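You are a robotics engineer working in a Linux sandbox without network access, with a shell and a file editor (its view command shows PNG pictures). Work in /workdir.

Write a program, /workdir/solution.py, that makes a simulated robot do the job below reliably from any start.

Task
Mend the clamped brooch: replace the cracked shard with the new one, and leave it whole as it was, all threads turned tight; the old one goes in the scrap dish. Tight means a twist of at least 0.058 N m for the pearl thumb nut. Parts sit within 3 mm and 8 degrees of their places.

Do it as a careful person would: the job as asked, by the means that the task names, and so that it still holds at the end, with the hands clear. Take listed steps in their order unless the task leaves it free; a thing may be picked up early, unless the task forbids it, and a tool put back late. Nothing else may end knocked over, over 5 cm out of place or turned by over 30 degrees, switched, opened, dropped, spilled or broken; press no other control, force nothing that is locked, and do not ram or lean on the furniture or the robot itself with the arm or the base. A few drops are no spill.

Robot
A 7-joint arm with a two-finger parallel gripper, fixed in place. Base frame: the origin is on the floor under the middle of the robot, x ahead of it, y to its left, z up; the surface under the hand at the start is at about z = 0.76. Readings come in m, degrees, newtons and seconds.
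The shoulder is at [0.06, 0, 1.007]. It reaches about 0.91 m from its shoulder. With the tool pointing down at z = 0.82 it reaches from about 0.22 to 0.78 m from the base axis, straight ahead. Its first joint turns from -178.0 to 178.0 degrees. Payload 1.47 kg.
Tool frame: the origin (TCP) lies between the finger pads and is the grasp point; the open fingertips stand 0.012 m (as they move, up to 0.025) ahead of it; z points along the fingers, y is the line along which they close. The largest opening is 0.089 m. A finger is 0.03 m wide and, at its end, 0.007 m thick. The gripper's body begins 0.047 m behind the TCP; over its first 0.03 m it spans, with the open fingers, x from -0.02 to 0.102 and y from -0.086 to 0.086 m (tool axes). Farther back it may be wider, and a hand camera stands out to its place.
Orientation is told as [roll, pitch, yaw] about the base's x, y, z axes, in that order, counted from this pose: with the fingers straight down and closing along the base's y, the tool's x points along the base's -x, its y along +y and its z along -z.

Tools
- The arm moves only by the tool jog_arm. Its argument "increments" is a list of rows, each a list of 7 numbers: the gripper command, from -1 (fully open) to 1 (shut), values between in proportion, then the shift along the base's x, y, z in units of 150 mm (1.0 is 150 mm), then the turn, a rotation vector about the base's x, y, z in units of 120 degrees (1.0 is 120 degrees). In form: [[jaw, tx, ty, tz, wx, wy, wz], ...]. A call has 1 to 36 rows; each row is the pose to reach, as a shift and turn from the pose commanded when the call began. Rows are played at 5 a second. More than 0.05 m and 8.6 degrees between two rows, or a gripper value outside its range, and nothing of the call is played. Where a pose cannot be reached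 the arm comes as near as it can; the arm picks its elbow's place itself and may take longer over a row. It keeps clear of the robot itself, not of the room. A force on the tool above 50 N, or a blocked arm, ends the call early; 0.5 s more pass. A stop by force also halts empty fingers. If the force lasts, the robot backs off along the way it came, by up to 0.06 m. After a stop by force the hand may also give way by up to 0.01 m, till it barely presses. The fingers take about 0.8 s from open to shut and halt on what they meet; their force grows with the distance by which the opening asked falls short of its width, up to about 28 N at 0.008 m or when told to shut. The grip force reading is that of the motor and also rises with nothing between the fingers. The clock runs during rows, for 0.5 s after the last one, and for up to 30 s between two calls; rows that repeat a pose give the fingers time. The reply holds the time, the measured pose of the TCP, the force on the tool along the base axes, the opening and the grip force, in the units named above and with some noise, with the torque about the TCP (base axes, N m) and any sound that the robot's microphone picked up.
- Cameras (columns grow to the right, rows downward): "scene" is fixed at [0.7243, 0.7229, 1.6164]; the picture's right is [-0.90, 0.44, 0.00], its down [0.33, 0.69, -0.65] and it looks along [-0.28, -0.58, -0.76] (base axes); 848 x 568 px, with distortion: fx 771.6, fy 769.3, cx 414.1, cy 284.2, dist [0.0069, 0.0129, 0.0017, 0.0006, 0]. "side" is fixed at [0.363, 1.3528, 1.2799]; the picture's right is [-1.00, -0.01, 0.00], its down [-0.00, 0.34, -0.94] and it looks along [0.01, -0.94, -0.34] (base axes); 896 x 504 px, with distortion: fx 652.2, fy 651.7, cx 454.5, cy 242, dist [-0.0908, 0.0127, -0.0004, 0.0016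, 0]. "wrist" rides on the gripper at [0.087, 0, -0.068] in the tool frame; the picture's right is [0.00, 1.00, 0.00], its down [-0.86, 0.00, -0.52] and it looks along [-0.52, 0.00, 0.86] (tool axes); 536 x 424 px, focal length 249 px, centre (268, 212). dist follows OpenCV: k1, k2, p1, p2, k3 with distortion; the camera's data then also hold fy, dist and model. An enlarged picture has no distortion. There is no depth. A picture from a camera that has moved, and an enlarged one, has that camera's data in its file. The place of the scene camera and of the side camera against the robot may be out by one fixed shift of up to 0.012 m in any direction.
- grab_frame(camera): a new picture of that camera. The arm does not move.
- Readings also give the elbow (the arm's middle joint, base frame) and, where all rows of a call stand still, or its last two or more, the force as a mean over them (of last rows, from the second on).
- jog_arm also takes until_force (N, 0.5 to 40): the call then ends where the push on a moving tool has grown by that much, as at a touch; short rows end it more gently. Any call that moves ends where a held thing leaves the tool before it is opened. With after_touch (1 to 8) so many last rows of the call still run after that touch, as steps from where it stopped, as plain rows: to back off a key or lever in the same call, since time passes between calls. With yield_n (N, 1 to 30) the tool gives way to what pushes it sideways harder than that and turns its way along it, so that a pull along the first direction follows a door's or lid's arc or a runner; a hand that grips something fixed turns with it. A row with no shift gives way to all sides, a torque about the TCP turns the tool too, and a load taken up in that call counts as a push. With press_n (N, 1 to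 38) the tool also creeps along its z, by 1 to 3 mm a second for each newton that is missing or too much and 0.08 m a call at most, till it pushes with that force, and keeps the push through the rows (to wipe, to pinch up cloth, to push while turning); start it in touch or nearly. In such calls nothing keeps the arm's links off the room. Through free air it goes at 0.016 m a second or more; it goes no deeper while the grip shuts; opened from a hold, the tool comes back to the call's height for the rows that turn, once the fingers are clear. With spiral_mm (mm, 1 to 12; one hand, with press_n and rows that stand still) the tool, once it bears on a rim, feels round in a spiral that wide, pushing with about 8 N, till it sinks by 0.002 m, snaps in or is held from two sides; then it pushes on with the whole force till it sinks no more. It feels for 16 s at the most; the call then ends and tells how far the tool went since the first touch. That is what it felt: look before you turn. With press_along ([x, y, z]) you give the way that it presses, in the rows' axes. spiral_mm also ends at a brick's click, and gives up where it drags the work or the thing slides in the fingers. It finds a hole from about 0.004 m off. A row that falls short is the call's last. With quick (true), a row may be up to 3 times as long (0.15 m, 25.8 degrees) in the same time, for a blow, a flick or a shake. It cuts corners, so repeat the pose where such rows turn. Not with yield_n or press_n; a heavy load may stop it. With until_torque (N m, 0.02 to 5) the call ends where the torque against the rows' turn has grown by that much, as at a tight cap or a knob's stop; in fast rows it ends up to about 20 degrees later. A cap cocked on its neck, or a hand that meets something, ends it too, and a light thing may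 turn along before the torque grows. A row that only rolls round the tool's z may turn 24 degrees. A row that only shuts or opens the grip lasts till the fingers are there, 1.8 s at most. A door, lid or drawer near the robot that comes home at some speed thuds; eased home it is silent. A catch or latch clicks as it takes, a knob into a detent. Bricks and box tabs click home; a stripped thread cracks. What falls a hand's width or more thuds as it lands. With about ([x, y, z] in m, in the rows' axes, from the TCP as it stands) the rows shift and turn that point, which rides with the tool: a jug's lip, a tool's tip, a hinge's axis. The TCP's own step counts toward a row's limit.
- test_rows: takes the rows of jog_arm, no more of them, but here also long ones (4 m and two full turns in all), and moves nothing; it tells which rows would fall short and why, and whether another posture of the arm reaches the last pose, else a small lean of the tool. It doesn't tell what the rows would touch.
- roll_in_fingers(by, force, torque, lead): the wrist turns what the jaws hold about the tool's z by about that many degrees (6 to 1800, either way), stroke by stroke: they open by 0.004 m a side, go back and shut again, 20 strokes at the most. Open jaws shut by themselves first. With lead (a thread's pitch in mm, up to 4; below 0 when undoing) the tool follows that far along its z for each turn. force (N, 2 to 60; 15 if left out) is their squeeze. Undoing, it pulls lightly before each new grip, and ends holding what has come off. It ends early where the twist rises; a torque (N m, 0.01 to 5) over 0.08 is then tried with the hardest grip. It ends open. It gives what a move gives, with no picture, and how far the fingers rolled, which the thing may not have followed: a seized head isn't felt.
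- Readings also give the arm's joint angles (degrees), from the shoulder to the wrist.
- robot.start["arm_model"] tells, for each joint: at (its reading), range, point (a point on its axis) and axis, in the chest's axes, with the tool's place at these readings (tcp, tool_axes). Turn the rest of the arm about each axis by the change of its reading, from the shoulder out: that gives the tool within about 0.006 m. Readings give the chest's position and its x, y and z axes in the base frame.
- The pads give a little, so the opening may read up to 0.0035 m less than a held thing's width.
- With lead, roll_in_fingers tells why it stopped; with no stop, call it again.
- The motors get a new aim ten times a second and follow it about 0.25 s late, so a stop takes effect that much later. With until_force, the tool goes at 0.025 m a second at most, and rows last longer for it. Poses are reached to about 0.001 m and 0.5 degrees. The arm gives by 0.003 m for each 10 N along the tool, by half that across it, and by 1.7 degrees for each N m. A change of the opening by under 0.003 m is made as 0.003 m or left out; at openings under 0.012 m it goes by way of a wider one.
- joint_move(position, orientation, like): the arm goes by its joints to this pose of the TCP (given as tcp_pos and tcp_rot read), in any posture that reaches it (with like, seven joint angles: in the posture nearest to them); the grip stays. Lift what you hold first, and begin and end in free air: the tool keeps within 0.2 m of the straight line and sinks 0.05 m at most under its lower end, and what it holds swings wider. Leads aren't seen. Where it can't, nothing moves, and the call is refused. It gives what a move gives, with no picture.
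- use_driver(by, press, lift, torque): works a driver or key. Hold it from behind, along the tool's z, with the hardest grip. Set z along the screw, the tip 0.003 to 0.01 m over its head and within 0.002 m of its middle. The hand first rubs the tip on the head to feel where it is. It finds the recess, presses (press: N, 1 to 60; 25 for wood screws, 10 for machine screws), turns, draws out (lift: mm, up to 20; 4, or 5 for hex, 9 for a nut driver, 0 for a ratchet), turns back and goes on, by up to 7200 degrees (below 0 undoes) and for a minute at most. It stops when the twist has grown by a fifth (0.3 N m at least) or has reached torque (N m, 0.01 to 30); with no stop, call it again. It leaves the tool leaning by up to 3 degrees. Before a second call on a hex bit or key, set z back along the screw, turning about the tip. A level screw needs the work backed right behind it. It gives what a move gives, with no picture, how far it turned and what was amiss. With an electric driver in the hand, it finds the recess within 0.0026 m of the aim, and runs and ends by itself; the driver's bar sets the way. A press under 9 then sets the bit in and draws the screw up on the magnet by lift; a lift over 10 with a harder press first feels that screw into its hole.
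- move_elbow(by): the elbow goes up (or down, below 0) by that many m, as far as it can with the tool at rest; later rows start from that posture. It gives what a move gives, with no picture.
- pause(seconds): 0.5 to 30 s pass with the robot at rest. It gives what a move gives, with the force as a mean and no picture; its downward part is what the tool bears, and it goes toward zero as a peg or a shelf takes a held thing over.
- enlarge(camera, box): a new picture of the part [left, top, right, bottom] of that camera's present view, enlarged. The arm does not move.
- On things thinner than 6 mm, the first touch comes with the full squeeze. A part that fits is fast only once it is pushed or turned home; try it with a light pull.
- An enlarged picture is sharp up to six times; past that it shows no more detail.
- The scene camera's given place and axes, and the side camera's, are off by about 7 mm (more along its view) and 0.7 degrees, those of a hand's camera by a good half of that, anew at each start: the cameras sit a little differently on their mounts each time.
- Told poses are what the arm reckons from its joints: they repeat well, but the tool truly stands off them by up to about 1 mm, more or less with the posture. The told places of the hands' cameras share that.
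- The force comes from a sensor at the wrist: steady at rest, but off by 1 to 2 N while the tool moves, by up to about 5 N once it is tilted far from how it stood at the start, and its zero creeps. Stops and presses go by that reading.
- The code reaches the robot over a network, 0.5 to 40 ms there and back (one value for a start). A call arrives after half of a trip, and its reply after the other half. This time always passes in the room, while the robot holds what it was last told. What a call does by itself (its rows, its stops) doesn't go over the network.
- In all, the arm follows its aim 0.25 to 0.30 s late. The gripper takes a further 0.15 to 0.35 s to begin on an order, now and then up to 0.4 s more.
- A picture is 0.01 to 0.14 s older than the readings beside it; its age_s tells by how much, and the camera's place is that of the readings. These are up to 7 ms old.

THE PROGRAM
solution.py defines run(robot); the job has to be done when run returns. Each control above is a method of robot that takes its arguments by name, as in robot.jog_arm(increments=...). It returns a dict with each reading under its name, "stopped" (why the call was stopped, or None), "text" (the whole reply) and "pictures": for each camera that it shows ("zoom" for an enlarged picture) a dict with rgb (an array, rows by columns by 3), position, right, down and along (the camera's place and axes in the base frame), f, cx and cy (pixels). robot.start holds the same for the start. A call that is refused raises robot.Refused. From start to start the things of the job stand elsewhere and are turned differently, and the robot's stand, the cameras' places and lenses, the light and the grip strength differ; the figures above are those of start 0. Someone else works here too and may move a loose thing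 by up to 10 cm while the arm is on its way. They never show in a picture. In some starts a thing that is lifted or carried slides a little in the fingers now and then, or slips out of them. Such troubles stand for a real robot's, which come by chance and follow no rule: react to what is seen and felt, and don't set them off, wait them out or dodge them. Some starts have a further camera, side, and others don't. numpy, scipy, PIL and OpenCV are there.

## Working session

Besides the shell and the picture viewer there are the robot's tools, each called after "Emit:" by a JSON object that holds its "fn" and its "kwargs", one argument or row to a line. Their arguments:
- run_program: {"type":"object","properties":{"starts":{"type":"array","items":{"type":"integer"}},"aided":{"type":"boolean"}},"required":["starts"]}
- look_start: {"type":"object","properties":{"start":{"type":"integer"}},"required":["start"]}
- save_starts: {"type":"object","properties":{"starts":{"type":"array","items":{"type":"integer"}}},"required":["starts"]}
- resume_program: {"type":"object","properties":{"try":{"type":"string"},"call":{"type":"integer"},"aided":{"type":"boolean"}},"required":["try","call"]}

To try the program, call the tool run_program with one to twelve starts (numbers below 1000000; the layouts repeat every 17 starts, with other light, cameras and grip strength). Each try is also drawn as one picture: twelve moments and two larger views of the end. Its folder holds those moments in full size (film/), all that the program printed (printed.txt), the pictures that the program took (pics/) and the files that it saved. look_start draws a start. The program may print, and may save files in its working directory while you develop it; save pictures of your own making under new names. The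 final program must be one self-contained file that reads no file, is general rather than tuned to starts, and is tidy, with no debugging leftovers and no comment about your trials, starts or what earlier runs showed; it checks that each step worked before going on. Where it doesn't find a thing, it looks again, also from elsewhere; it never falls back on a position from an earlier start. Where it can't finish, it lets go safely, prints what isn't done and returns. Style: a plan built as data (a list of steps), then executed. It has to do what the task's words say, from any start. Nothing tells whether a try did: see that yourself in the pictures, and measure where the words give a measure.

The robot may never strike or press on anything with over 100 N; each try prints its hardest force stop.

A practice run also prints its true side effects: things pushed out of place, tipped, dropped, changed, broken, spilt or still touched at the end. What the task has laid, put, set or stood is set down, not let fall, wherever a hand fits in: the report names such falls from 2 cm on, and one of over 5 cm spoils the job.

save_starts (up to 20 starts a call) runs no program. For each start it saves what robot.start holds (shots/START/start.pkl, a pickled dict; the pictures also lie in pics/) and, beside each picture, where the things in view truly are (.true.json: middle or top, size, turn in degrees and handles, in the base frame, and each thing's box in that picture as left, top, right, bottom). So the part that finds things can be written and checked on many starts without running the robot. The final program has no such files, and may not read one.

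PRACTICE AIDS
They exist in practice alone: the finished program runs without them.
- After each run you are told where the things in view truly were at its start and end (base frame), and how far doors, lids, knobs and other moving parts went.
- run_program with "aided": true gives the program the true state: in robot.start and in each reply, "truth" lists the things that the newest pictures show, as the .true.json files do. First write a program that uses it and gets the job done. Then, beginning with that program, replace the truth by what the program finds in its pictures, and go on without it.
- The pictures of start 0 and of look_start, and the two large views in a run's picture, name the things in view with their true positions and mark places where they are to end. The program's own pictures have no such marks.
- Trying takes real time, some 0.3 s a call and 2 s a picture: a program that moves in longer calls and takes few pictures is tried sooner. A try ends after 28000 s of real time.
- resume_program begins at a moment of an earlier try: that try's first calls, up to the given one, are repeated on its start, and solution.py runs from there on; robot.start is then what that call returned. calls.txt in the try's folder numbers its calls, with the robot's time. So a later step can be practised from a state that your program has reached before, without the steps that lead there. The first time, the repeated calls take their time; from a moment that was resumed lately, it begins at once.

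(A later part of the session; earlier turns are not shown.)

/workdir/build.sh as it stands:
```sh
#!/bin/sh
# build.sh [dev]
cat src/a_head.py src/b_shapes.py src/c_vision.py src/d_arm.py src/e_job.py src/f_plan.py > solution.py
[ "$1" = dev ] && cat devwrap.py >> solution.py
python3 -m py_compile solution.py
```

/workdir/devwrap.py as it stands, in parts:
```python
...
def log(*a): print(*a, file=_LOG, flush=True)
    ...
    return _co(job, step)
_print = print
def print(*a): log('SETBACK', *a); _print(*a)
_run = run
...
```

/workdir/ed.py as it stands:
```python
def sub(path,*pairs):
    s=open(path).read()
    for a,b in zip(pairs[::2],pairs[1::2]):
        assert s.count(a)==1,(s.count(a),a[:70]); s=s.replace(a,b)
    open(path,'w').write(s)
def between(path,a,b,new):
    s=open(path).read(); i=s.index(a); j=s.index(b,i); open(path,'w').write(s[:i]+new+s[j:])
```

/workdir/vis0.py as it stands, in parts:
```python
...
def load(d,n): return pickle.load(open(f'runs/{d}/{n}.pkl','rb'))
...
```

Emit:
{"fn": "run_program", "kwargs": {
  "starts": [200,201,202,203,204,206,210,211,212,213,214,216]
}}

```text
start 200: the program crashed; ended at 0 s after 0 calls; force stops 0; side effects: none; picture: runs/026_start200/film.png
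truly, at the start (base frame, m): new shard middle [0.372, 0.333, 0.774], turned -78.0 degrees; jewelled spoon middle [0.45, 0.385, 0.798], turned -90.0 degrees; leaf spray middle [0.45, 0.413, 0.806], turned -90.0 degrees; pearl thumb nut middle [0.45, 0.433, 0.811], turned -90.0 degrees; pearl thumb nut middle [0.45, 0.393, 0.811], turned -90.0 degrees; cracked shard middle [0.45, 0.413, 0.793], turned -90.0 degrees; scrap dish top [0.338, 0.515, 0.764], turned -72.0 degrees; wood blank middle [0.55, 0.15, 0.763], turned -87.0 degrees; wood blank middle [0.55, 0.26, 0.763], turned -94.0 degrees; shard rest middle [0.372, 0.333, 0.765], turned -82.0 degrees; sponge middle [0.65, 0.17, 0.776]
truly, at the end (base frame, m): new shard middle [0.372, 0.333, 0.774], turned -78.0 degrees; jewelled spoon middle [0.45, 0.385, 0.798], turned -90.0 degrees; leaf spray middle [0.45, 0.413, 0.806], turned -90.0 degrees; pearl thumb nut middle [0.45, 0.433, 0.811], turned -90.0 degrees; pearl thumb nut middle [0.45, 0.393, 0.811], turned -90.0 degrees; cracked shard middle [0.45, 0.413, 0.793], turned -90.0 degrees; scrap dish top [0.338, 0.515, 0.764], turned -72.0 degrees; wood blank middle [0.55, 0.15, 0.763], turned -87.0 degrees; wood blank middle [0.55, 0.26, 0.763], turned -94.0 degrees; shard rest middle [0.372, 0.333, 0.765], turned -82.0 degrees; sponge middle [0.65, 0.17, 0.776]
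Traceback (most recent call last):
  File "solution.py", line 1124, in run
    while steps and carry_out(job, steps[0]):
                    ~~~~~~~~~^^^^^^^^^^^^^^^
  File "solution.py", line 1167, in carry_out
    log('STEP', describe(step), 'after call', _N[0], job.arm.reading['time'])
    ~~~^^^^^^^^^^^^^^^^^^^^^^^^^^^^^^^^^^^^^^^^^^^^^^^^^^^^^^^^^^^^^^^^^^^^^^
  File "solution.py", line 1135, in log
    def log(*a): print(*a, file=_LOG, flush=True)
                 ~~~~~^^^^^^^^^^^^^^^^^^^^^^^^^^^
TypeError: print() got an unexpected keyword argument 'file'

During handling of the above exception, another exception occurred:

Traceback (most recent call last):
  File "solution.py", line 1174, in run
    def run(robot): _run(_Rb(robot))
                    ~~~~^^^^^^^^^^^^
  File "solution.py", line 1127, in run
    if not carry_out(job, WITHDRAWAL):
           ~~~~~~~~~^^^^^^^^^^^^^^^^^
  File "solution.py", line 1167, in carry_out
    log('STEP', describe(step), 'after call', _N[0], job.arm.reading['time'])
    ~~~^^^^^^^^^^^^^^^^^^^^^^^^^^^^^^^^^^^^^^^^^^^^^^^^^^^^^^^^^^^^^^^^^^^^^^
  File "solution.py", line 1135, in log
    def log(*a): print(*a, file=_LOG, flush=True)
                 ~~~~~^^^^^^^^^^^^^^^^^^^^^^^^^^^
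TypeError: print() got an unexpected keyword argument 'file'

start 201: the program crashed; ended at 0 s after 0 calls; force stops 0; side effects: none; picture: runs/026_start201/film.png
truly, at the start (base frame, m): new shard middle [0.287, 0.445, 0.774], turned -70.0 degrees; jewelled spoon middle [0.4, 0.485, 0.798], turned -90.0 degrees; leaf spray middle [0.4, 0.513, 0.806], turned -90.0 degrees; pearl thumb nut middle [0.4, 0.533, 0.811], turned -90.0 degrees; pearl thumb nut middle [0.4, 0.493, 0.811], turned -90.0 degrees; cracked shard middle [0.4, 0.513, 0.793], turned -90.0 degrees; scrap dish top [0.304, 0.605, 0.764], turned -81.0 degrees; shard rest middle [0.287, 0.445, 0.765], turned -74.0 degrees; scrap dish middle [0.304, 0.605, 0.768], turned -81.0 degrees
truly, at the end (base frame, m): new shard middle [0.287, 0.445, 0.774], turned -70.0 degrees; jewelled spoon middle [0.4, 0.485, 0.798], turned -90.0 degrees; leaf spray middle [0.4, 0.513, 0.806], turned -90.0 degrees; pearl thumb nut middle [0.4, 0.533, 0.811], turned -90.0 degrees; pearl thumb nut middle [0.4, 0.493, 0.811], turned -90.0 degrees; cracked shard middle [0.4, 0.513, 0.793], turned -90.0 degrees; scrap dish top [0.304, 0.605, 0.764], turned -81.0 degrees; shard rest middle [0.287, 0.445, 0.765], turned -74.0 degrees; scrap dish middle [0.304, 0.605, 0.768], turned -81.0 degrees
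Traceback (most recent call last):
  File "solution.py", line 1124, in run
    while steps and carry_out(job, steps[0]):
                    ~~~~~~~~~^^^^^^^^^^^^^^^
  File "solution.py", line 1167, in carry_out
    log('STEP', describe(step), 'after call', _N[0], job.arm.reading['time'])
    ~~~^^^^^^^^^^^^^^^^^^^^^^^^^^^^^^^^^^^^^^^^^^^^^^^^^^^^^^^^^^^^^^^^^^^^^^
  File "solution.py", line 1135, in log
    def log(*a): print(*a, file=_LOG, flush=True)
                 ~~~~~^^^^^^^^^^^^^^^^^^^^^^^^^^^
TypeError: print() got an unexpected keyword argument 'file'

During handling of the above exception, another exception occurred:

Traceback (most recent call last):
  File "solution.py", line 1174, in run
    def run(robot): _run(_Rb(robot))
                    ~~~~^^^^^^^^^^^^
  File "solution.py", line 1127, in run
    if not carry_out(job, WITHDRAWAL):
           ~~~~~~~~~^^^^^^^^^^^^^^^^^
  File "solution.py", line 1167, in carry_out
    log('STEP', describe(step), 'after call', _N[0], job.arm.reading['time'])
    ~~~^^^^^^^^^^^^^^^^^^^^^^^^^^^^^^^^^^^^^^^^^^^^^^^^^^^^^^^^^^^^^^^^^^^^^^
  File "solution.py", line 1135, in log
    def log(*a): print(*a, file=_LOG, flush=True)
                 ~~~~~^^^^^^^^^^^^^^^^^^^^^^^^^^^
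TypeError: print() got an unexpected keyword argument 'file'

start 202: the program crashed; ended at 0 s after 0 calls; force stops 0; side effects: none; picture: runs/026_start202/film.png
truly, at the start (base frame, m): new shard middle [0.413, 0.316, 0.774], turned -105.0 degrees; jewelled spoon middle [0.5, 0.385, 0.798], turned -90.0 degrees; leaf spray middle [0.5, 0.413, 0.806], turned -90.0 degrees; pearl thumb nut middle [0.5, 0.433, 0.811], turned -90.0 degrees; pearl thumb nut middle [0.5, 0.393, 0.811], turned -90.0 degrees; cracked shard middle [0.5, 0.413, 0.793], turned -90.0 degrees; scrap dish top [0.402, 0.509, 0.764], turned -82.0 degrees; wood blank middle [0.6, 0.15, 0.763], turned -87.0 degrees; shard rest middle [0.413, 0.316, 0.765], turned -109.0 degrees; wood blank middle [0.6, 0.26, 0.763], turned -94.0 degrees; sponge middle [0.7, 0.17, 0.776]; cement box flap middle [0.77, -0.004, 0.771], turned to -0.0 degrees (shut 0.0, open 150.0); glue brush middle [0.785, 0.23, 0.765], turned -82.0 degrees
truly, at the end (base frame, m): new shard middle [0.413, 0.316, 0.774], turned -105.0 degrees; jewelled spoon middle [0.5, 0.385, 0.798], turned -90.0 degrees; leaf spray middle [0.5, 0.413, 0.806], turned -90.0 degrees; pearl thumb nut middle [0.5, 0.433, 0.811], turned -90.0 degrees; pearl thumb nut middle [0.5, 0.393, 0.811], turned -90.0 degrees; cracked shard middle [0.5, 0.413, 0.793], turned -90.0 degrees; scrap dish top [0.402, 0.509, 0.764], turned -82.0 degrees; wood blank middle [0.6, 0.15, 0.763], turned -87.0 degrees; shard rest middle [0.413, 0.316, 0.765], turned -109.0 degrees; wood blank middle [0.6, 0.26, 0.763], turned -94.0 degrees; sponge middle [0.7, 0.17, 0.776]; cement box flap middle [0.77, -0.004, 0.771], turned to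 -0.0 degrees (shut 0.0, open 150.0); glue brush middle [0.785, 0.23, 0.765], turned -82.0 degrees
truly, parts that move: cement box flap turns from 0 (shut) to 150 (open) degrees: -0 at the start, -0 to -0 on the way, -0 at the end
Traceback (most recent call last):
  File "solution.py", line 1124, in run
    while steps and carry_out(job, steps[0]):
                    ~~~~~~~~~^^^^^^^^^^^^^^^
  File "solution.py", line 1167, in carry_out
    log('STEP', describe(step), 'after call', _N[0], job.arm.reading['time'])
    ~~~^^^^^^^^^^^^^^^^^^^^^^^^^^^^^^^^^^^^^^^^^^^^^^^^^^^^^^^^^^^^^^^^^^^^^^
  File "solution.py", line 1135, in log
    def log(*a): print(*a, file=_LOG, flush=True)
                 ~~~~~^^^^^^^^^^^^^^^^^^^^^^^^^^^
TypeError: print() got an unexpected keyword argument 'file'

During handling of the above exception, another exception occurred:

Traceback (most recent call last):
  File "solution.py", line 1174, in run
    def run(robot): _run(_Rb(robot))
                    ~~~~^^^^^^^^^^^^
  File "solution.py", line 1127, in run
    if not carry_out(job, WITHDRAWAL):
           ~~~~~~~~~^^^^^^^^^^^^^^^^^
  File "solution.py", line 1167, in carry_out
    log('STEP', describe(step), 'after call', _N[0], job.arm.reading['time'])
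    ~~~^^^^^^^^^^^^^^^^^^^^^^^^^^^^^^^^^^^^^^^^^^^^^^^^^^^^^^^^^^^^^^^^^^^^^^
  File "solution.py", line 1135, in log
    def log(*a): print(*a, file=_LOG, flush=True)
                 ~~~~~^^^^^^^^^^^^^^^^^^^^^^^^^^^
TypeError: print() got an unexpected keyword argument 'file'

start 203: the program crashed; ended at 0 s after 0 calls; force stops 0; side effects: none; picture: runs/026_start203/film.png
truly, at the start (base frame, m): new shard middle [0.296, 0.478, 0.774], turned -83.0 degrees; jewelled spoon middle [0.4, 0.485, 0.798], turned -90.0 degrees; leaf spray middle [0.4, 0.513, 0.806], turned -90.0 degrees; pearl thumb nut middle [0.4, 0.533, 0.811], turned -90.0 degrees; pearl thumb nut middle [0.4, 0.493, 0.811], turned -90.0 degrees; cracked shard middle [0.4, 0.513, 0.793], turned -90.0 degrees; scrap dish top [0.309, 0.619, 0.764], turned -90.0 degrees; shard rest middle [0.296, 0.478, 0.765], turned -87.0 degrees; scrap dish middle [0.309, 0.619, 0.768], turned -90.0 degrees
truly, at the end (base frame, m): new shard middle [0.296, 0.478, 0.774], turned -83.0 degrees; jewelled spoon middle [0.4, 0.485, 0.798], turned -90.0 degrees; leaf spray middle [0.4, 0.513, 0.806], turned -90.0 degrees; pearl thumb nut middle [0.4, 0.533, 0.811], turned -90.0 degrees; pearl thumb nut middle [0.4, 0.493, 0.811], turned -90.0 degrees; cracked shard middle [0.4, 0.513, 0.793], turned -90.0 degrees; scrap dish top [0.309, 0.619, 0.764], turned -90.0 degrees; shard rest middle [0.296, 0.478, 0.765], turned -87.0 degrees; scrap dish middle [0.309, 0.619, 0.768], turned -90.0 degrees
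Traceback (most recent call last):
  File "solution.py", line 1124, in run
    while steps and carry_out(job, steps[0]):
                    ~~~~~~~~~^^^^^^^^^^^^^^^
  File "solution.py", line 1167, in carry_out
    log('STEP', describe(step), 'after call', _N[0], job.arm.reading['time'])
    ~~~^^^^^^^^^^^^^^^^^^^^^^^^^^^^^^^^^^^^^^^^^^^^^^^^^^^^^^^^^^^^^^^^^^^^^^
  File "solution.py", line 1135, in log
    def log(*a): print(*a, file=_LOG, flush=True)
                 ~~~~~^^^^^^^^^^^^^^^^^^^^^^^^^^^
TypeError: print() got an unexpected keyword argument 'file'

During handling of the above exception, another exception occurred:

Traceback (most recent call last):
  File "solution.py", line 1174, in run
    def run(robot): _run(_Rb(robot))
                    ~~~~^^^^^^^^^^^^
  File "solution.py", line 1127, in run
    if not carry_out(job, WITHDRAWAL):
           ~~~~~~~~~^^^^^^^^^^^^^^^^^
  File "solution.py", line 1167, in carry_out
    log('STEP', describe(step), 'after call', _N[0], job.arm.reading['time'])
    ~~~^^^^^^^^^^^^^^^^^^^^^^^^^^^^^^^^^^^^^^^^^^^^^^^^^^^^^^^^^^^^^^^^^^^^^^
  File "solution.py", line 1135, in log
    def log(*a): print(*a, file=_LOG, flush=True)
                 ~~~~~^^^^^^^^^^^^^^^^^^^^^^^^^^^
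TypeError: print() got an unexpected keyword argument 'file'

start 204: the program crashed; ended at 0 s after 0 calls; force stops 0; side effects: none; picture: runs/026_start204/film.png
truly, at the start (base frame, m): new shard middle [0.352, 0.211, 0.774], turned -79.0 degrees; jewelled spoon middle [0.45, 0.335, 0.798], turned -90.0 degrees; leaf spray middle [0.45, 0.363, 0.806], turned -90.0 degrees; pearl thumb nut middle [0.45, 0.383, 0.811], turned -90.0 degrees; pearl thumb nut middle [0.45, 0.343, 0.811], turned -90.0 degrees; cracked shard middle [0.45, 0.363, 0.793], turned -90.0 degrees; scrap dish top [0.341, 0.446, 0.764], turned -87.0 degrees; shard rest middle [0.352, 0.211, 0.765], turned -83.0 degrees; wood blank middle [0.55, 0.1, 0.763], turned -87.0 degrees; wood blank middle [0.55, 0.21, 0.763], turned -94.0 degrees; sponge middle [0.65, 0.12, 0.776]; glue brush middle [0.735, 0.18, 0.765], turned -82.0 degrees; scrap dish middle [0.341, 0.446, 0.768], turned -87.0 degrees; cement box flap middle [0.72, -0.054, 0.771], turned to -0.0 degrees (shut 0.0, open 150.0); polishing cloth middle [0.61, 0.44, 0.761], its own corners [[0.532, 0.503, 0.761], [0.546, 0.365, 0.761], [0.684, 0.381, 0.761], [0.668, 0.518, 0.761]], 96% lying open
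truly, at the end (base frame, m): new shard middle [0.352, 0.211, 0.774], turned -79.0 degrees; jewelled spoon middle [0.45, 0.335, 0.798], turned -90.0 degrees; leaf spray middle [0.45, 0.363, 0.806], turned -90.0 degrees; pearl thumb nut middle [0.45, 0.383, 0.811], turned -90.0 degrees; pearl thumb nut middle [0.45, 0.343, 0.811], turned -90.0 degrees; cracked shard middle [0.45, 0.363, 0.793], turned -90.0 degrees; scrap dish top [0.341, 0.446, 0.764], turned -87.0 degrees; shard rest middle [0.352, 0.211, 0.765], turned -83.0 degrees; wood blank middle [0.55, 0.1, 0.763], turned -87.0 degrees; wood blank middle [0.55, 0.21, 0.763], turned -94.0 degrees; sponge middle [0.65, 0.12, 0.776]; glue brush middle [0.735, 0.18, 0.765], turned -82.0 degrees; scrap dish middle [0.341, 0.446, 0.768], turned -87.0 degrees; cement box flap middle [0.72, -0.054, 0.771], turned to -0.0 degrees (shut 0.0, open 150.0); polishing cloth middle [0.61, 0.44, 0.761], its own corners [[0.532, 0.503, 0.761], [0.546, 0.365, 0.761], [0.684, 0.381, 0.761], [0.668, 0.518, 0.761]], 96% lying open
truly, parts that move: cement box flap turns from 0 (shut) to 150 (open) degrees: -0 at the start, -0 to -0 on the way, -0 at the end
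Traceback (most recent call last):
  File "solution.py", line 1124, in run
    while steps and carry_out(job, steps[0]):
                    ~~~~~~~~~^^^^^^^^^^^^^^^
  File "solution.py", line 1167, in carry_out
    log('STEP', describe(step), 'after call', _N[0], job.arm.reading['time'])
    ~~~^^^^^^^^^^^^^^^^^^^^^^^^^^^^^^^^^^^^^^^^^^^^^^^^^^^^^^^^^^^^^^^^^^^^^^
  File "solution.py", line 1135, in log
    def log(*a): print(*a, file=_LOG, flush=True)
                 ~~~~~^^^^^^^^^^^^^^^^^^^^^^^^^^^
TypeError: print() got an unexpected keyword argument 'file'

During handling of the above exception, another exception occurred:

Traceback (most recent call last):
  File "solution.py", line 1174, in run
    def run(robot): _run(_Rb(robot))
                    ~~~~^^^^^^^^^^^^
  File "solution.py", line 1127, in run
    if not carry_out(job, WITHDRAWAL):
           ~~~~~~~~~^^^^^^^^^^^^^^^^^
  File "solution.py", line 1167, in carry_out
    log('STEP', describe(step), 'after call', _N[0], job.arm.reading['time'])
    ~~~^^^^^^^^^^^^^^^^^^^^^^^^^^^^^^^^^^^^^^^^^^^^^^^^^^^^^^^^^^^^^^^^^^^^^^
  File "solution.py", line 1135, in log
    def log(*a): print(*a, file=_LOG, flush=True)
                 ~~~~~^^^^^^^^^^^^^^^^^^^^^^^^^^^
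TypeError: print() got an unexpected keyword argument 'file'

start 206: the program crashed; ended at 0 s after 0 calls; force stops 0; side effects: none; picture: runs/026_start206/film.png
truly, at the start (base frame, m): new shard middle [0.298, 0.444, 0.774], turned -93.0 degrees; jewelled spoon middle [0.45, 0.485, 0.798], turned -90.0 degrees; leaf spray middle [0.45, 0.513, 0.806], turned -90.0 degrees; pearl thumb nut middle [0.45, 0.533, 0.811], turned -90.0 degrees; pearl thumb nut middle [0.45, 0.493, 0.811], turned -90.0 degrees; cracked shard middle [0.45, 0.513, 0.793], turned -90.0 degrees; scrap dish top [0.378, 0.608, 0.764], turned -40.0 degrees; shard rest middle [0.298, 0.444, 0.765], turned -97.0 degrees
truly, at the end (base frame, m): new shard middle [0.298, 0.444, 0.774], turned -93.0 degrees; jewelled spoon middle [0.45, 0.485, 0.798], turned -90.0 degrees; leaf spray middle [0.45, 0.513, 0.806], turned -90.0 degrees; pearl thumb nut middle [0.45, 0.533, 0.811], turned -90.0 degrees; pearl thumb nut middle [0.45, 0.493, 0.811], turned -90.0 degrees; cracked shard middle [0.45, 0.513, 0.793], turned -90.0 degrees; scrap dish top [0.378, 0.608, 0.764], turned -40.0 degrees; shard rest middle [0.298, 0.444, 0.765], turned -97.0 degrees
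Traceback (most recent call last):
  File "solution.py", line 1124, in run
    while steps and carry_out(job, steps[0]):
                    ~~~~~~~~~^^^^^^^^^^^^^^^
  File "solution.py", line 1167, in carry_out
    log('STEP', describe(step), 'after call', _N[0], job.arm.reading['time'])
    ~~~^^^^^^^^^^^^^^^^^^^^^^^^^^^^^^^^^^^^^^^^^^^^^^^^^^^^^^^^^^^^^^^^^^^^^^
  File "solution.py", line 1135, in log
    def log(*a): print(*a, file=_LOG, flush=True)
                 ~~~~~^^^^^^^^^^^^^^^^^^^^^^^^^^^
TypeError: print() got an unexpected keyword argument 'file'

During handling of the above exception, another exception occurred:

Traceback (most recent call last):
  File "solution.py", line 1174, in run
    def run(robot): _run(_Rb(robot))
                    ~~~~^^^^^^^^^^^^
  File "solution.py", line 1127, in run
    if not carry_out(job, WITHDRAWAL):
           ~~~~~~~~~^^^^^^^^^^^^^^^^^
  File "solution.py", line 1167, in carry_out
    log('STEP', describe(step), 'after call', _N[0], job.arm.reading['time'])
    ~~~^^^^^^^^^^^^^^^^^^^^^^^^^^^^^^^^^^^^^^^^^^^^^^^^^^^^^^^^^^^^^^^^^^^^^^
  File "solution.py", line 1135, in log
    def log(*a): print(*a, file=_LOG, flush=True)
                 ~~~~~^^^^^^^^^^^^^^^^^^^^^^^^^^^
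TypeError: print() got an unexpected keyword argument 'file'

start 210: the program crashed; ended at 0 s after 0 calls; force stops 0; side effects: none; picture: runs/026_start210/film.png
truly, at the start (base frame, m): new shard middle [0.336, 0.413, 0.774], turned -87.0 degrees; jewelled spoon middle [0.45, 0.435, 0.798], turned -90.0 degrees; leaf spray middle [0.45, 0.463, 0.806], turned -90.0 degrees; pearl thumb nut middle [0.45, 0.483, 0.811], turned -90.0 degrees; pearl thumb nut middle [0.45, 0.443, 0.811], turned -90.0 degrees; cracked shard middle [0.45, 0.463, 0.793], turned -90.0 degrees; scrap dish top [0.323, 0.573, 0.764], turned -85.0 degrees; wood blank middle [0.55, 0.2, 0.763], turned -87.0 degrees
truly, at the end (base frame, m): new shard middle [0.336, 0.413, 0.774], turned -87.0 degrees; jewelled spoon middle [0.45, 0.435, 0.798], turned -90.0 degrees; leaf spray middle [0.45, 0.463, 0.806], turned -90.0 degrees; pearl thumb nut middle [0.45, 0.483, 0.811], turned -90.0 degrees; pearl thumb nut middle [0.45, 0.443, 0.811], turned -90.0 degrees; cracked shard middle [0.45, 0.463, 0.793], turned -90.0 degrees; scrap dish top [0.323, 0.573, 0.764], turned -85.0 degrees; wood blank middle [0.55, 0.2, 0.763], turned -87.0 degrees
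Traceback (most recent call last):
  File "solution.py", line 1124, in run
    while steps and carry_out(job, steps[0]):
                    ~~~~~~~~~^^^^^^^^^^^^^^^
  File "solution.py", line 1167, in carry_out
    log('STEP', describe(step), 'after call', _N[0], job.arm.reading['time'])
    ~~~^^^^^^^^^^^^^^^^^^^^^^^^^^^^^^^^^^^^^^^^^^^^^^^^^^^^^^^^^^^^^^^^^^^^^^
  File "solution.py", line 1135, in log
    def log(*a): print(*a, file=_LOG, flush=True)
                 ~~~~~^^^^^^^^^^^^^^^^^^^^^^^^^^^
TypeError: print() got an unexpected keyword argument 'file'

During handling of the above exception, another exception occurred:

Traceback (most recent call last):
  File "solution.py", line 1174, in run
    def run(robot): _run(_Rb(robot))
                    ~~~~^^^^^^^^^^^^
  File "solution.py", line 1127, in run
    if not carry_out(job, WITHDRAWAL):
           ~~~~~~~~~^^^^^^^^^^^^^^^^^
  File "solution.py", line 1167, in carry_out
    log('STEP', describe(step), 'after call', _N[0], job.arm.reading['time'])
    ~~~^^^^^^^^^^^^^^^^^^^^^^^^^^^^^^^^^^^^^^^^^^^^^^^^^^^^^^^^^^^^^^^^^^^^^^
  File "solution.py", line 1135, in log
    def log(*a): print(*a, file=_LOG, flush=True)
                 ~~~~~^^^^^^^^^^^^^^^^^^^^^^^^^^^
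TypeError: print() got an unexpected keyword argument 'file'

start 211: the program crashed; ended at 0 s after 0 calls; force stops 0; side effects: none; picture: runs/026_start211/film.png
truly, at the start (base frame, m): new shard middle [0.361, 0.491, 0.774], turned -92.0 degrees; jewelled spoon middle [0.45, 0.485, 0.798], turned -90.0 degrees; leaf spray middle [0.45, 0.513, 0.806], turned -90.0 degrees; pearl thumb nut middle [0.45, 0.533, 0.811], turned -90.0 degrees; pearl thumb nut middle [0.45, 0.493, 0.811], turned -90.0 degrees; cracked shard middle [0.45, 0.513, 0.793], turned -90.0 degrees; scrap dish top [0.334, 0.621, 0.764], turned -91.0 degrees; wood blank middle [0.55, 0.25, 0.763], turned -87.0 degrees; wood blank middle [0.55, 0.36, 0.763], turned -94.0 degrees; sponge middle [0.65, 0.27, 0.776]; shard rest middle [0.361, 0.491, 0.765], turned -96.0 degrees; glue brush middle [0.735, 0.33, 0.765], turned -82.0 degrees; cement box flap middle [0.72, 0.096, 0.771], turned to -0.0 degrees (shut 0.0, open 150.0)
truly, at the end (base frame, m): new shard middle [0.361, 0.491, 0.774], turned -92.0 degrees; jewelled spoon middle [0.45, 0.485, 0.798], turned -90.0 degrees; leaf spray middle [0.45, 0.513, 0.806], turned -90.0 degrees; pearl thumb nut middle [0.45, 0.533, 0.811], turned -90.0 degrees; pearl thumb nut middle [0.45, 0.493, 0.811], turned -90.0 degrees; cracked shard middle [0.45, 0.513, 0.793], turned -90.0 degrees; scrap dish top [0.334, 0.621, 0.764], turned -91.0 degrees; wood blank middle [0.55, 0.25, 0.763], turned -87.0 degrees; wood blank middle [0.55, 0.36, 0.763], turned -94.0 degrees; sponge middle [0.65, 0.27, 0.776]; shard rest middle [0.361, 0.491, 0.765], turned -96.0 degrees; glue brush middle [0.735, 0.33, 0.765], turned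 -82.0 degrees; cement box flap middle [0.72, 0.096, 0.771], turned to -0.0 degrees (shut 0.0, open 150.0)
truly, parts that move: cement box flap turns from 0 (shut) to 150 (open) degrees: -0 at the start, -0 to -0 on the way, -0 at the end
Traceback (most recent call last):
  File "solution.py", line 1124, in run
    while steps and carry_out(job, steps[0]):
                    ~~~~~~~~~^^^^^^^^^^^^^^^
  File "solution.py", line 1167, in carry_out
    log('STEP', describe(step), 'after call', _N[0], job.arm.reading['time'])
    ~~~^^^^^^^^^^^^^^^^^^^^^^^^^^^^^^^^^^^^^^^^^^^^^^^^^^^^^^^^^^^^^^^^^^^^^^
  File "solution.py", line 1135, in log
    def log(*a): print(*a, file=_LOG, flush=True)
                 ~~~~~^^^^^^^^^^^^^^^^^^^^^^^^^^^
TypeError: print() got an unexpected keyword argument 'file'

During handling of the above exception, another exception occurred:

Traceback (most recent call last):
  File "solution.py", line 1174, in run
    def run(robot): _run(_Rb(robot))
                    ~~~~^^^^^^^^^^^^
  File "solution.py", line 1127, in run
    if not carry_out(job, WITHDRAWAL):
           ~~~~~~~~~^^^^^^^^^^^^^^^^^
  File "solution.py", line 1167, in carry_out
    log('STEP', describe(step), 'after call', _N[0], job.arm.reading['time'])
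    ~~~^^^^^^^^^^^^^^^^^^^^^^^^^^^^^^^^^^^^^^^^^^^^^^^^^^^^^^^^^^^^^^^^^^^^^^
  File "solution.py", line 1135, in log
    def log(*a): print(*a, file=_LOG, flush=True)
                 ~~~~~^^^^^^^^^^^^^^^^^^^^^^^^^^^
TypeError: print() got an unexpected keyword argument 'file'

start 212: the program crashed; ended at 0 s after 0 calls; force stops 0; side effects: none; picture: runs/026_start212/film.png
truly, at the start (base frame, m): new shard middle [0.363, 0.296, 0.774], turned -71.0 degrees; jewelled spoon middle [0.45, 0.385, 0.798], turned -90.0 degrees; leaf spray middle [0.45, 0.413, 0.806], turned -90.0 degrees; pearl thumb nut middle [0.45, 0.433, 0.811], turned -90.0 degrees; pearl thumb nut middle [0.45, 0.393, 0.811], turned -90.0 degrees; cracked shard middle [0.45, 0.413, 0.793], turned -90.0 degrees; scrap dish top [0.338, 0.494, 0.764], turned -87.0 degrees; scrap dish middle [0.338, 0.494, 0.768], turned -87.0 degrees; shard rest middle [0.363, 0.296, 0.765], turned -75.0 degrees; wood blank middle [0.55, 0.26, 0.763], turned -94.0 degrees; polishing cloth middle [0.61, 0.49, 0.761], its own corners [[0.532, 0.553, 0.761], [0.546, 0.415, 0.761], [0.684, 0.431, 0.761], [0.668, 0.568, 0.761]], 96% lying open
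truly, at the end (base frame, m): new shard middle [0.363, 0.296, 0.774], turned -71.0 degrees; jewelled spoon middle [0.45, 0.385, 0.798], turned -90.0 degrees; leaf spray middle [0.45, 0.413, 0.806], turned -90.0 degrees; pearl thumb nut middle [0.45, 0.433, 0.811], turned -90.0 degrees; pearl thumb nut middle [0.45, 0.393, 0.811], turned -90.0 degrees; cracked shard middle [0.45, 0.413, 0.793], turned -90.0 degrees; scrap dish top [0.338, 0.494, 0.764], turned -87.0 degrees; scrap dish middle [0.338, 0.494, 0.768], turned -87.0 degrees; shard rest middle [0.363, 0.296, 0.765], turned -75.0 degrees; wood blank middle [0.55, 0.26, 0.763], turned -94.0 degrees; polishing cloth middle [0.61, 0.49, 0.761], its own corners [[0.532, 0.553, 0.761], [0.546, 0.415, 0.761], [0.684, 0.431, 0.761], [0.668, 0.568, 0.761]], 96% lying open
Traceback (most recent call last):
  File "solution.py", line 1124, in run
    while steps and carry_out(job, steps[0]):
                    ~~~~~~~~~^^^^^^^^^^^^^^^
  File "solution.py", line 1167, in carry_out
    log('STEP', describe(step), 'after call', _N[0], job.arm.reading['time'])
    ~~~^^^^^^^^^^^^^^^^^^^^^^^^^^^^^^^^^^^^^^^^^^^^^^^^^^^^^^^^^^^^^^^^^^^^^^
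  File "solution.py", line 1135, in log
    def log(*a): print(*a, file=_LOG, flush=True)
                 ~~~~~^^^^^^^^^^^^^^^^^^^^^^^^^^^
TypeError: print() got an unexpected keyword argument 'file'

During handling of the above exception, another exception occurred:

Traceback (most recent call last):
  File "solution.py", line 1174, in run
    def run(robot): _run(_Rb(robot))
                    ~~~~^^^^^^^^^^^^
  File "solution.py", line 1127, in run
    if not carry_out(job, WITHDRAWAL):
           ~~~~~~~~~^^^^^^^^^^^^^^^^^
  File "solution.py", line 1167, in carry_out
    log('STEP', describe(step), 'after call', _N[0], job.arm.reading['time'])
    ~~~^^^^^^^^^^^^^^^^^^^^^^^^^^^^^^^^^^^^^^^^^^^^^^^^^^^^^^^^^^^^^^^^^^^^^^
  File "solution.py", line 1135, in log
    def log(*a): print(*a, file=_LOG, flush=True)
                 ~~~~~^^^^^^^^^^^^^^^^^^^^^^^^^^^
TypeError: print() got an unexpected keyword argument 'file'

start 213: the program crashed; ended at 0 s after 0 calls; force stops 0; side effects: none; picture: runs/026_start213/film.png
truly, at the start (base frame, m): new shard middle [0.37, 0.419, 0.774], turned -70.0 degrees; jewelled spoon middle [0.5, 0.485, 0.798], turned -90.0 degrees; leaf spray middle [0.5, 0.513, 0.806], turned -90.0 degrees; pearl thumb nut middle [0.5, 0.533, 0.811], turned -90.0 degrees; pearl thumb nut middle [0.5, 0.493, 0.811], turned -90.0 degrees; cracked shard middle [0.5, 0.513, 0.793], turned -90.0 degrees; scrap dish top [0.368, 0.617, 0.764], turned -91.0 degrees
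truly, at the end (base frame, m): new shard middle [0.37, 0.419, 0.774], turned -70.0 degrees; jewelled spoon middle [0.5, 0.485, 0.798], turned -90.0 degrees; leaf spray middle [0.5, 0.513, 0.806], turned -90.0 degrees; pearl thumb nut middle [0.5, 0.533, 0.811], turned -90.0 degrees; pearl thumb nut middle [0.5, 0.493, 0.811], turned -90.0 degrees; cracked shard middle [0.5, 0.513, 0.793], turned -90.0 degrees; scrap dish top [0.368, 0.617, 0.764], turned -91.0 degrees
Traceback (most recent call last):
  File "solution.py", line 1124, in run
    while steps and carry_out(job, steps[0]):
                    ~~~~~~~~~^^^^^^^^^^^^^^^
  File "solution.py", line 1167, in carry_out
    log('STEP', describe(step), 'after call', _N[0], job.arm.reading['time'])
    ~~~^^^^^^^^^^^^^^^^^^^^^^^^^^^^^^^^^^^^^^^^^^^^^^^^^^^^^^^^^^^^^^^^^^^^^^
  File "solution.py", line 1135, in log
    def log(*a): print(*a, file=_LOG, flush=True)
                 ~~~~~^^^^^^^^^^^^^^^^^^^^^^^^^^^
TypeError: print() got an unexpected keyword argument 'file'

During handling of the above exception, another exception occurred:

Traceback (most recent call last):
  File "solution.py", line 1174, in run
    def run(robot): _run(_Rb(robot))
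                    ~~~~^^^^^^^^^^^^
  File "solution.py", line 1127, in run
    if not carry_out(job, WITHDRAWAL):
           ~~~~~~~~~^^^^^^^^^^^^^^^^^
  File "solution.py", line 1167, in carry_out
    log('STEP', describe(step), 'after call', _N[0], job.arm.reading['time'])
    ~~~^^^^^^^^^^^^^^^^^^^^^^^^^^^^^^^^^^^^^^^^^^^^^^^^^^^^^^^^^^^^^^^^^^^^^^
  File "solution.py", line 1135, in log
    def log(*a): print(*a, file=_LOG, flush=True)
                 ~~~~~^^^^^^^^^^^^^^^^^^^^^^^^^^^
TypeError: print() got an unexpected keyword argument 'file'

start 214: the program crashed; ended at 0 s after 0 calls; force stops 0; side effects: none; picture: runs/026_start214/film.png
truly, at the start (base frame, m): new shard middle [0.293, 0.34, 0.774], turned -97.0 degrees; jewelled spoon middle [0.4, 0.385, 0.798], turned -90.0 degrees; leaf spray middle [0.4, 0.413, 0.806], turned -90.0 degrees; pearl thumb nut middle [0.4, 0.433, 0.811], turned -90.0 degrees; pearl thumb nut middle [0.4, 0.393, 0.811], turned -90.0 degrees; cracked shard middle [0.4, 0.413, 0.793], turned -90.0 degrees; scrap dish top [0.314, 0.51, 0.764], turned -89.0 degrees; wood blank middle [0.5, 0.15, 0.763], turned -87.0 degrees; wood blank middle [0.5, 0.26, 0.763], turned -94.0 degrees; sponge middle [0.6, 0.17, 0.776]; shard rest middle [0.293, 0.34, 0.765], turned -101.0 degrees
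truly, at the end (base frame, m): new shard middle [0.293, 0.34, 0.774], turned -97.0 degrees; jewelled spoon middle [0.4, 0.385, 0.798], turned -90.0 degrees; leaf spray middle [0.4, 0.413, 0.806], turned -90.0 degrees; pearl thumb nut middle [0.4, 0.433, 0.811], turned -90.0 degrees; pearl thumb nut middle [0.4, 0.393, 0.811], turned -90.0 degrees; cracked shard middle [0.4, 0.413, 0.793], turned -90.0 degrees; scrap dish top [0.314, 0.51, 0.764], turned -89.0 degrees; wood blank middle [0.5, 0.15, 0.763], turned -87.0 degrees; wood blank middle [0.5, 0.26, 0.763], turned -94.0 degrees; sponge middle [0.6, 0.17, 0.776]; shard rest middle [0.293, 0.34, 0.765], turned -101.0 degrees
Traceback (most recent call last):
  File "solution.py", line 1124, in run
    while steps and carry_out(job, steps[0]):
                    ~~~~~~~~~^^^^^^^^^^^^^^^
  File "solution.py", line 1167, in carry_out
    log('STEP', describe(step), 'after call', _N[0], job.arm.reading['time'])
    ~~~^^^^^^^^^^^^^^^^^^^^^^^^^^^^^^^^^^^^^^^^^^^^^^^^^^^^^^^^^^^^^^^^^^^^^^
  File "solution.py", line 1135, in log
    def log(*a): print(*a, file=_LOG, flush=True)
                 ~~~~~^^^^^^^^^^^^^^^^^^^^^^^^^^^
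TypeError: print() got an unexpected keyword argument 'file'

During handling of the above exception, another exception occurred:

Traceback (most recent call last):
  File "solution.py", line 1174, in run
    def run(robot): _run(_Rb(robot))
                    ~~~~^^^^^^^^^^^^
  File "solution.py", line 1127, in run
    if not carry_out(job, WITHDRAWAL):
           ~~~~~~~~~^^^^^^^^^^^^^^^^^
  File "solution.py", line 1167, in carry_out
    log('STEP', describe(step), 'after call', _N[0], job.arm.reading['time'])
    ~~~^^^^^^^^^^^^^^^^^^^^^^^^^^^^^^^^^^^^^^^^^^^^^^^^^^^^^^^^^^^^^^^^^^^^^^
  File "solution.py", line 1135, in log
    def log(*a): print(*a, file=_LOG, flush=True)
                 ~~~~~^^^^^^^^^^^^^^^^^^^^^^^^^^^
TypeError: print() got an unexpected keyword argument 'file'

start 216: the program crashed; ended at 0 s after 0 calls; force stops 0; side effects: none; picture: runs/026_start216/film.png
truly, at the start (base frame, m): new shard middle [0.328, 0.431, 0.774], turned -101.0 degrees; jewelled spoon middle [0.45, 0.435, 0.798], turned -90.0 degrees; leaf spray middle [0.45, 0.463, 0.806], turned -90.0 degrees; pearl thumb nut middle [0.45, 0.483, 0.811], turned -90.0 degrees; pearl thumb nut middle [0.45, 0.443, 0.811], turned -90.0 degrees; cracked shard middle [0.45, 0.463, 0.793], turned -90.0 degrees; scrap dish top [0.319, 0.558, 0.764], turned -76.0 degrees
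truly, at the end (base frame, m): new shard middle [0.328, 0.431, 0.774], turned -101.0 degrees; jewelled spoon middle [0.45, 0.435, 0.798], turned -90.0 degrees; leaf spray middle [0.45, 0.463, 0.806], turned -90.0 degrees; pearl thumb nut middle [0.45, 0.483, 0.811], turned -90.0 degrees; pearl thumb nut middle [0.45, 0.443, 0.811], turned -90.0 degrees; cracked shard middle [0.45, 0.463, 0.793], turned -90.0 degrees; scrap dish top [0.319, 0.558, 0.764], turned -76.0 degrees
Traceback (most recent call last):
  File "solution.py", line 1124, in run
    while steps and carry_out(job, steps[0]):
                    ~~~~~~~~~^^^^^^^^^^^^^^^
  File "solution.py", line 1167, in carry_out
    log('STEP', describe(step), 'after call', _N[0], job.arm.reading['time'])
    ~~~^^^^^^^^^^^^^^^^^^^^^^^^^^^^^^^^^^^^^^^^^^^^^^^^^^^^^^^^^^^^^^^^^^^^^^
  File "solution.py", line 1135, in log
    def log(*a): print(*a, file=_LOG, flush=True)
                 ~~~~~^^^^^^^^^^^^^^^^^^^^^^^^^^^
TypeError: print() got an unexpected keyword argument 'file'

During handling of the above exception, another exception occurred:

Traceback (most recent call last):
  File "solution.py", line 1174, in run
    def run(robot): _run(_Rb(robot))
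                    ~~~~^^^^^^^^^^^^
  File "solution.py", line 1127, in run
    if not carry_out(job, WITHDRAWAL):
           ~~~~~~~~~^^^^^^^^^^^^^^^^^
  File "solution.py", line 1167, in carry_out
    log('STEP', describe(step), 'after call', _N[0], job.arm.reading['time'])
    ~~~^^^^^^^^^^^^^^^^^^^^^^^^^^^^^^^^^^^^^^^^^^^^^^^^^^^^^^^^^^^^^^^^^^^^^^
  File "solution.py", line 1135, in log
    def log(*a): print(*a, file=_LOG, flush=True)
                 ~~~~~^^^^^^^^^^^^^^^^^^^^^^^^^^^
TypeError: print() got an unexpected keyword argument 'file'
```

```bash
cd /workdir && export OMP_NUM_THREADS=1 OPENBLAS_NUM_THREADS=1 && python3 - <<'E'
from ed import *
sub('devwrap.py',"def log(*a): print(*a, file=_LOG, flush=True)","_print = print\ndef log(*a): _print(*a, file=_LOG, flush=True)","_print = print\ndef print(*a)","def print(*a)")
E
cat > smoke.py <<'E'
"""Replays the pictures of a dev run into solution.py with a perfect arm: catches plain coding errors."""
import sys,os,pickle,runpy,tempfile,numpy as np
from scipy.spatial.transform import Rotation as R
run=os.path.abspath('runs/'+(sys.argv[1] if len(sys.argv)>1 else '025_start141')); sol=os.path.abspath('solution.py')
start=pickle.load(open(f"shots/{int(run.split('start')[-1])%17}/start.pkl",'rb'))
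class Robot:
    class Refused(Exception): pass
    def __init__(s): s.start=start; s.r=dict(start,stopped=None,text=''); s.n=0; s.calls=0
    def jog_arm(s,increments,**k):
        s.calls+=1; i=np.array(increments[-1]); r=dict(s.r); assert len(increments)<=36
        r['tcp_pos']=(r['tcp_pos']+i[1:4]*.15).tolist(); r['tcp_rot']=(R.from_rotvec(i[4:]*120,degrees=True)*R.from_euler('xyz',r['tcp_rot'],degrees=True)).as_euler('xyz',degrees=True).tolist()
        r['width']=(1-i[0])/2*.089; r['stopped']=None
        if 'until_force' in k and i[3]*.15<-.027: r['stopped']='touch'; r['tcp_pos'][2]+=.015
        s.r=r; return r
    def joint_move(s,position,orientation,like): s.r=dict(s.r,tcp_pos=position,tcp_rot=orientation); return s.r
    def enlarge(s,camera,box):
        s.n=s.n%40+1; return dict(s.r,pictures=dict(zoom=pickle.load(open(f'{run}/{s.n:03d}.pkl','rb'))))
os.chdir(tempfile.mkdtemp()); g=runpy.run_path(sol); g['carry_out'].__globals__['ATTEMPTS']=2; rb=Robot(); g['run'](rb); print('calls',rb.calls,'looks',rb.n)
E
./build.sh dev; time timeout 500 python3 smoke.py
```

```text
set aside outer nut: the outer nut is not squarely between the fingers
set aside outer nut: the outer nut is not squarely between the fingers
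Not done: set aside outer nut, set aside inner nut, set aside leaf spray, set aside spoon, scrap cracked shard, mount new shard, mount spoon, mount leaf spray, screw on inner nut, screw on outer nut, prove tight inner nut, prove tight outer nut, inspect
calls 30 looks 11
real	0m10.082s
user	0m9.267s
sys	0m0.805s
```

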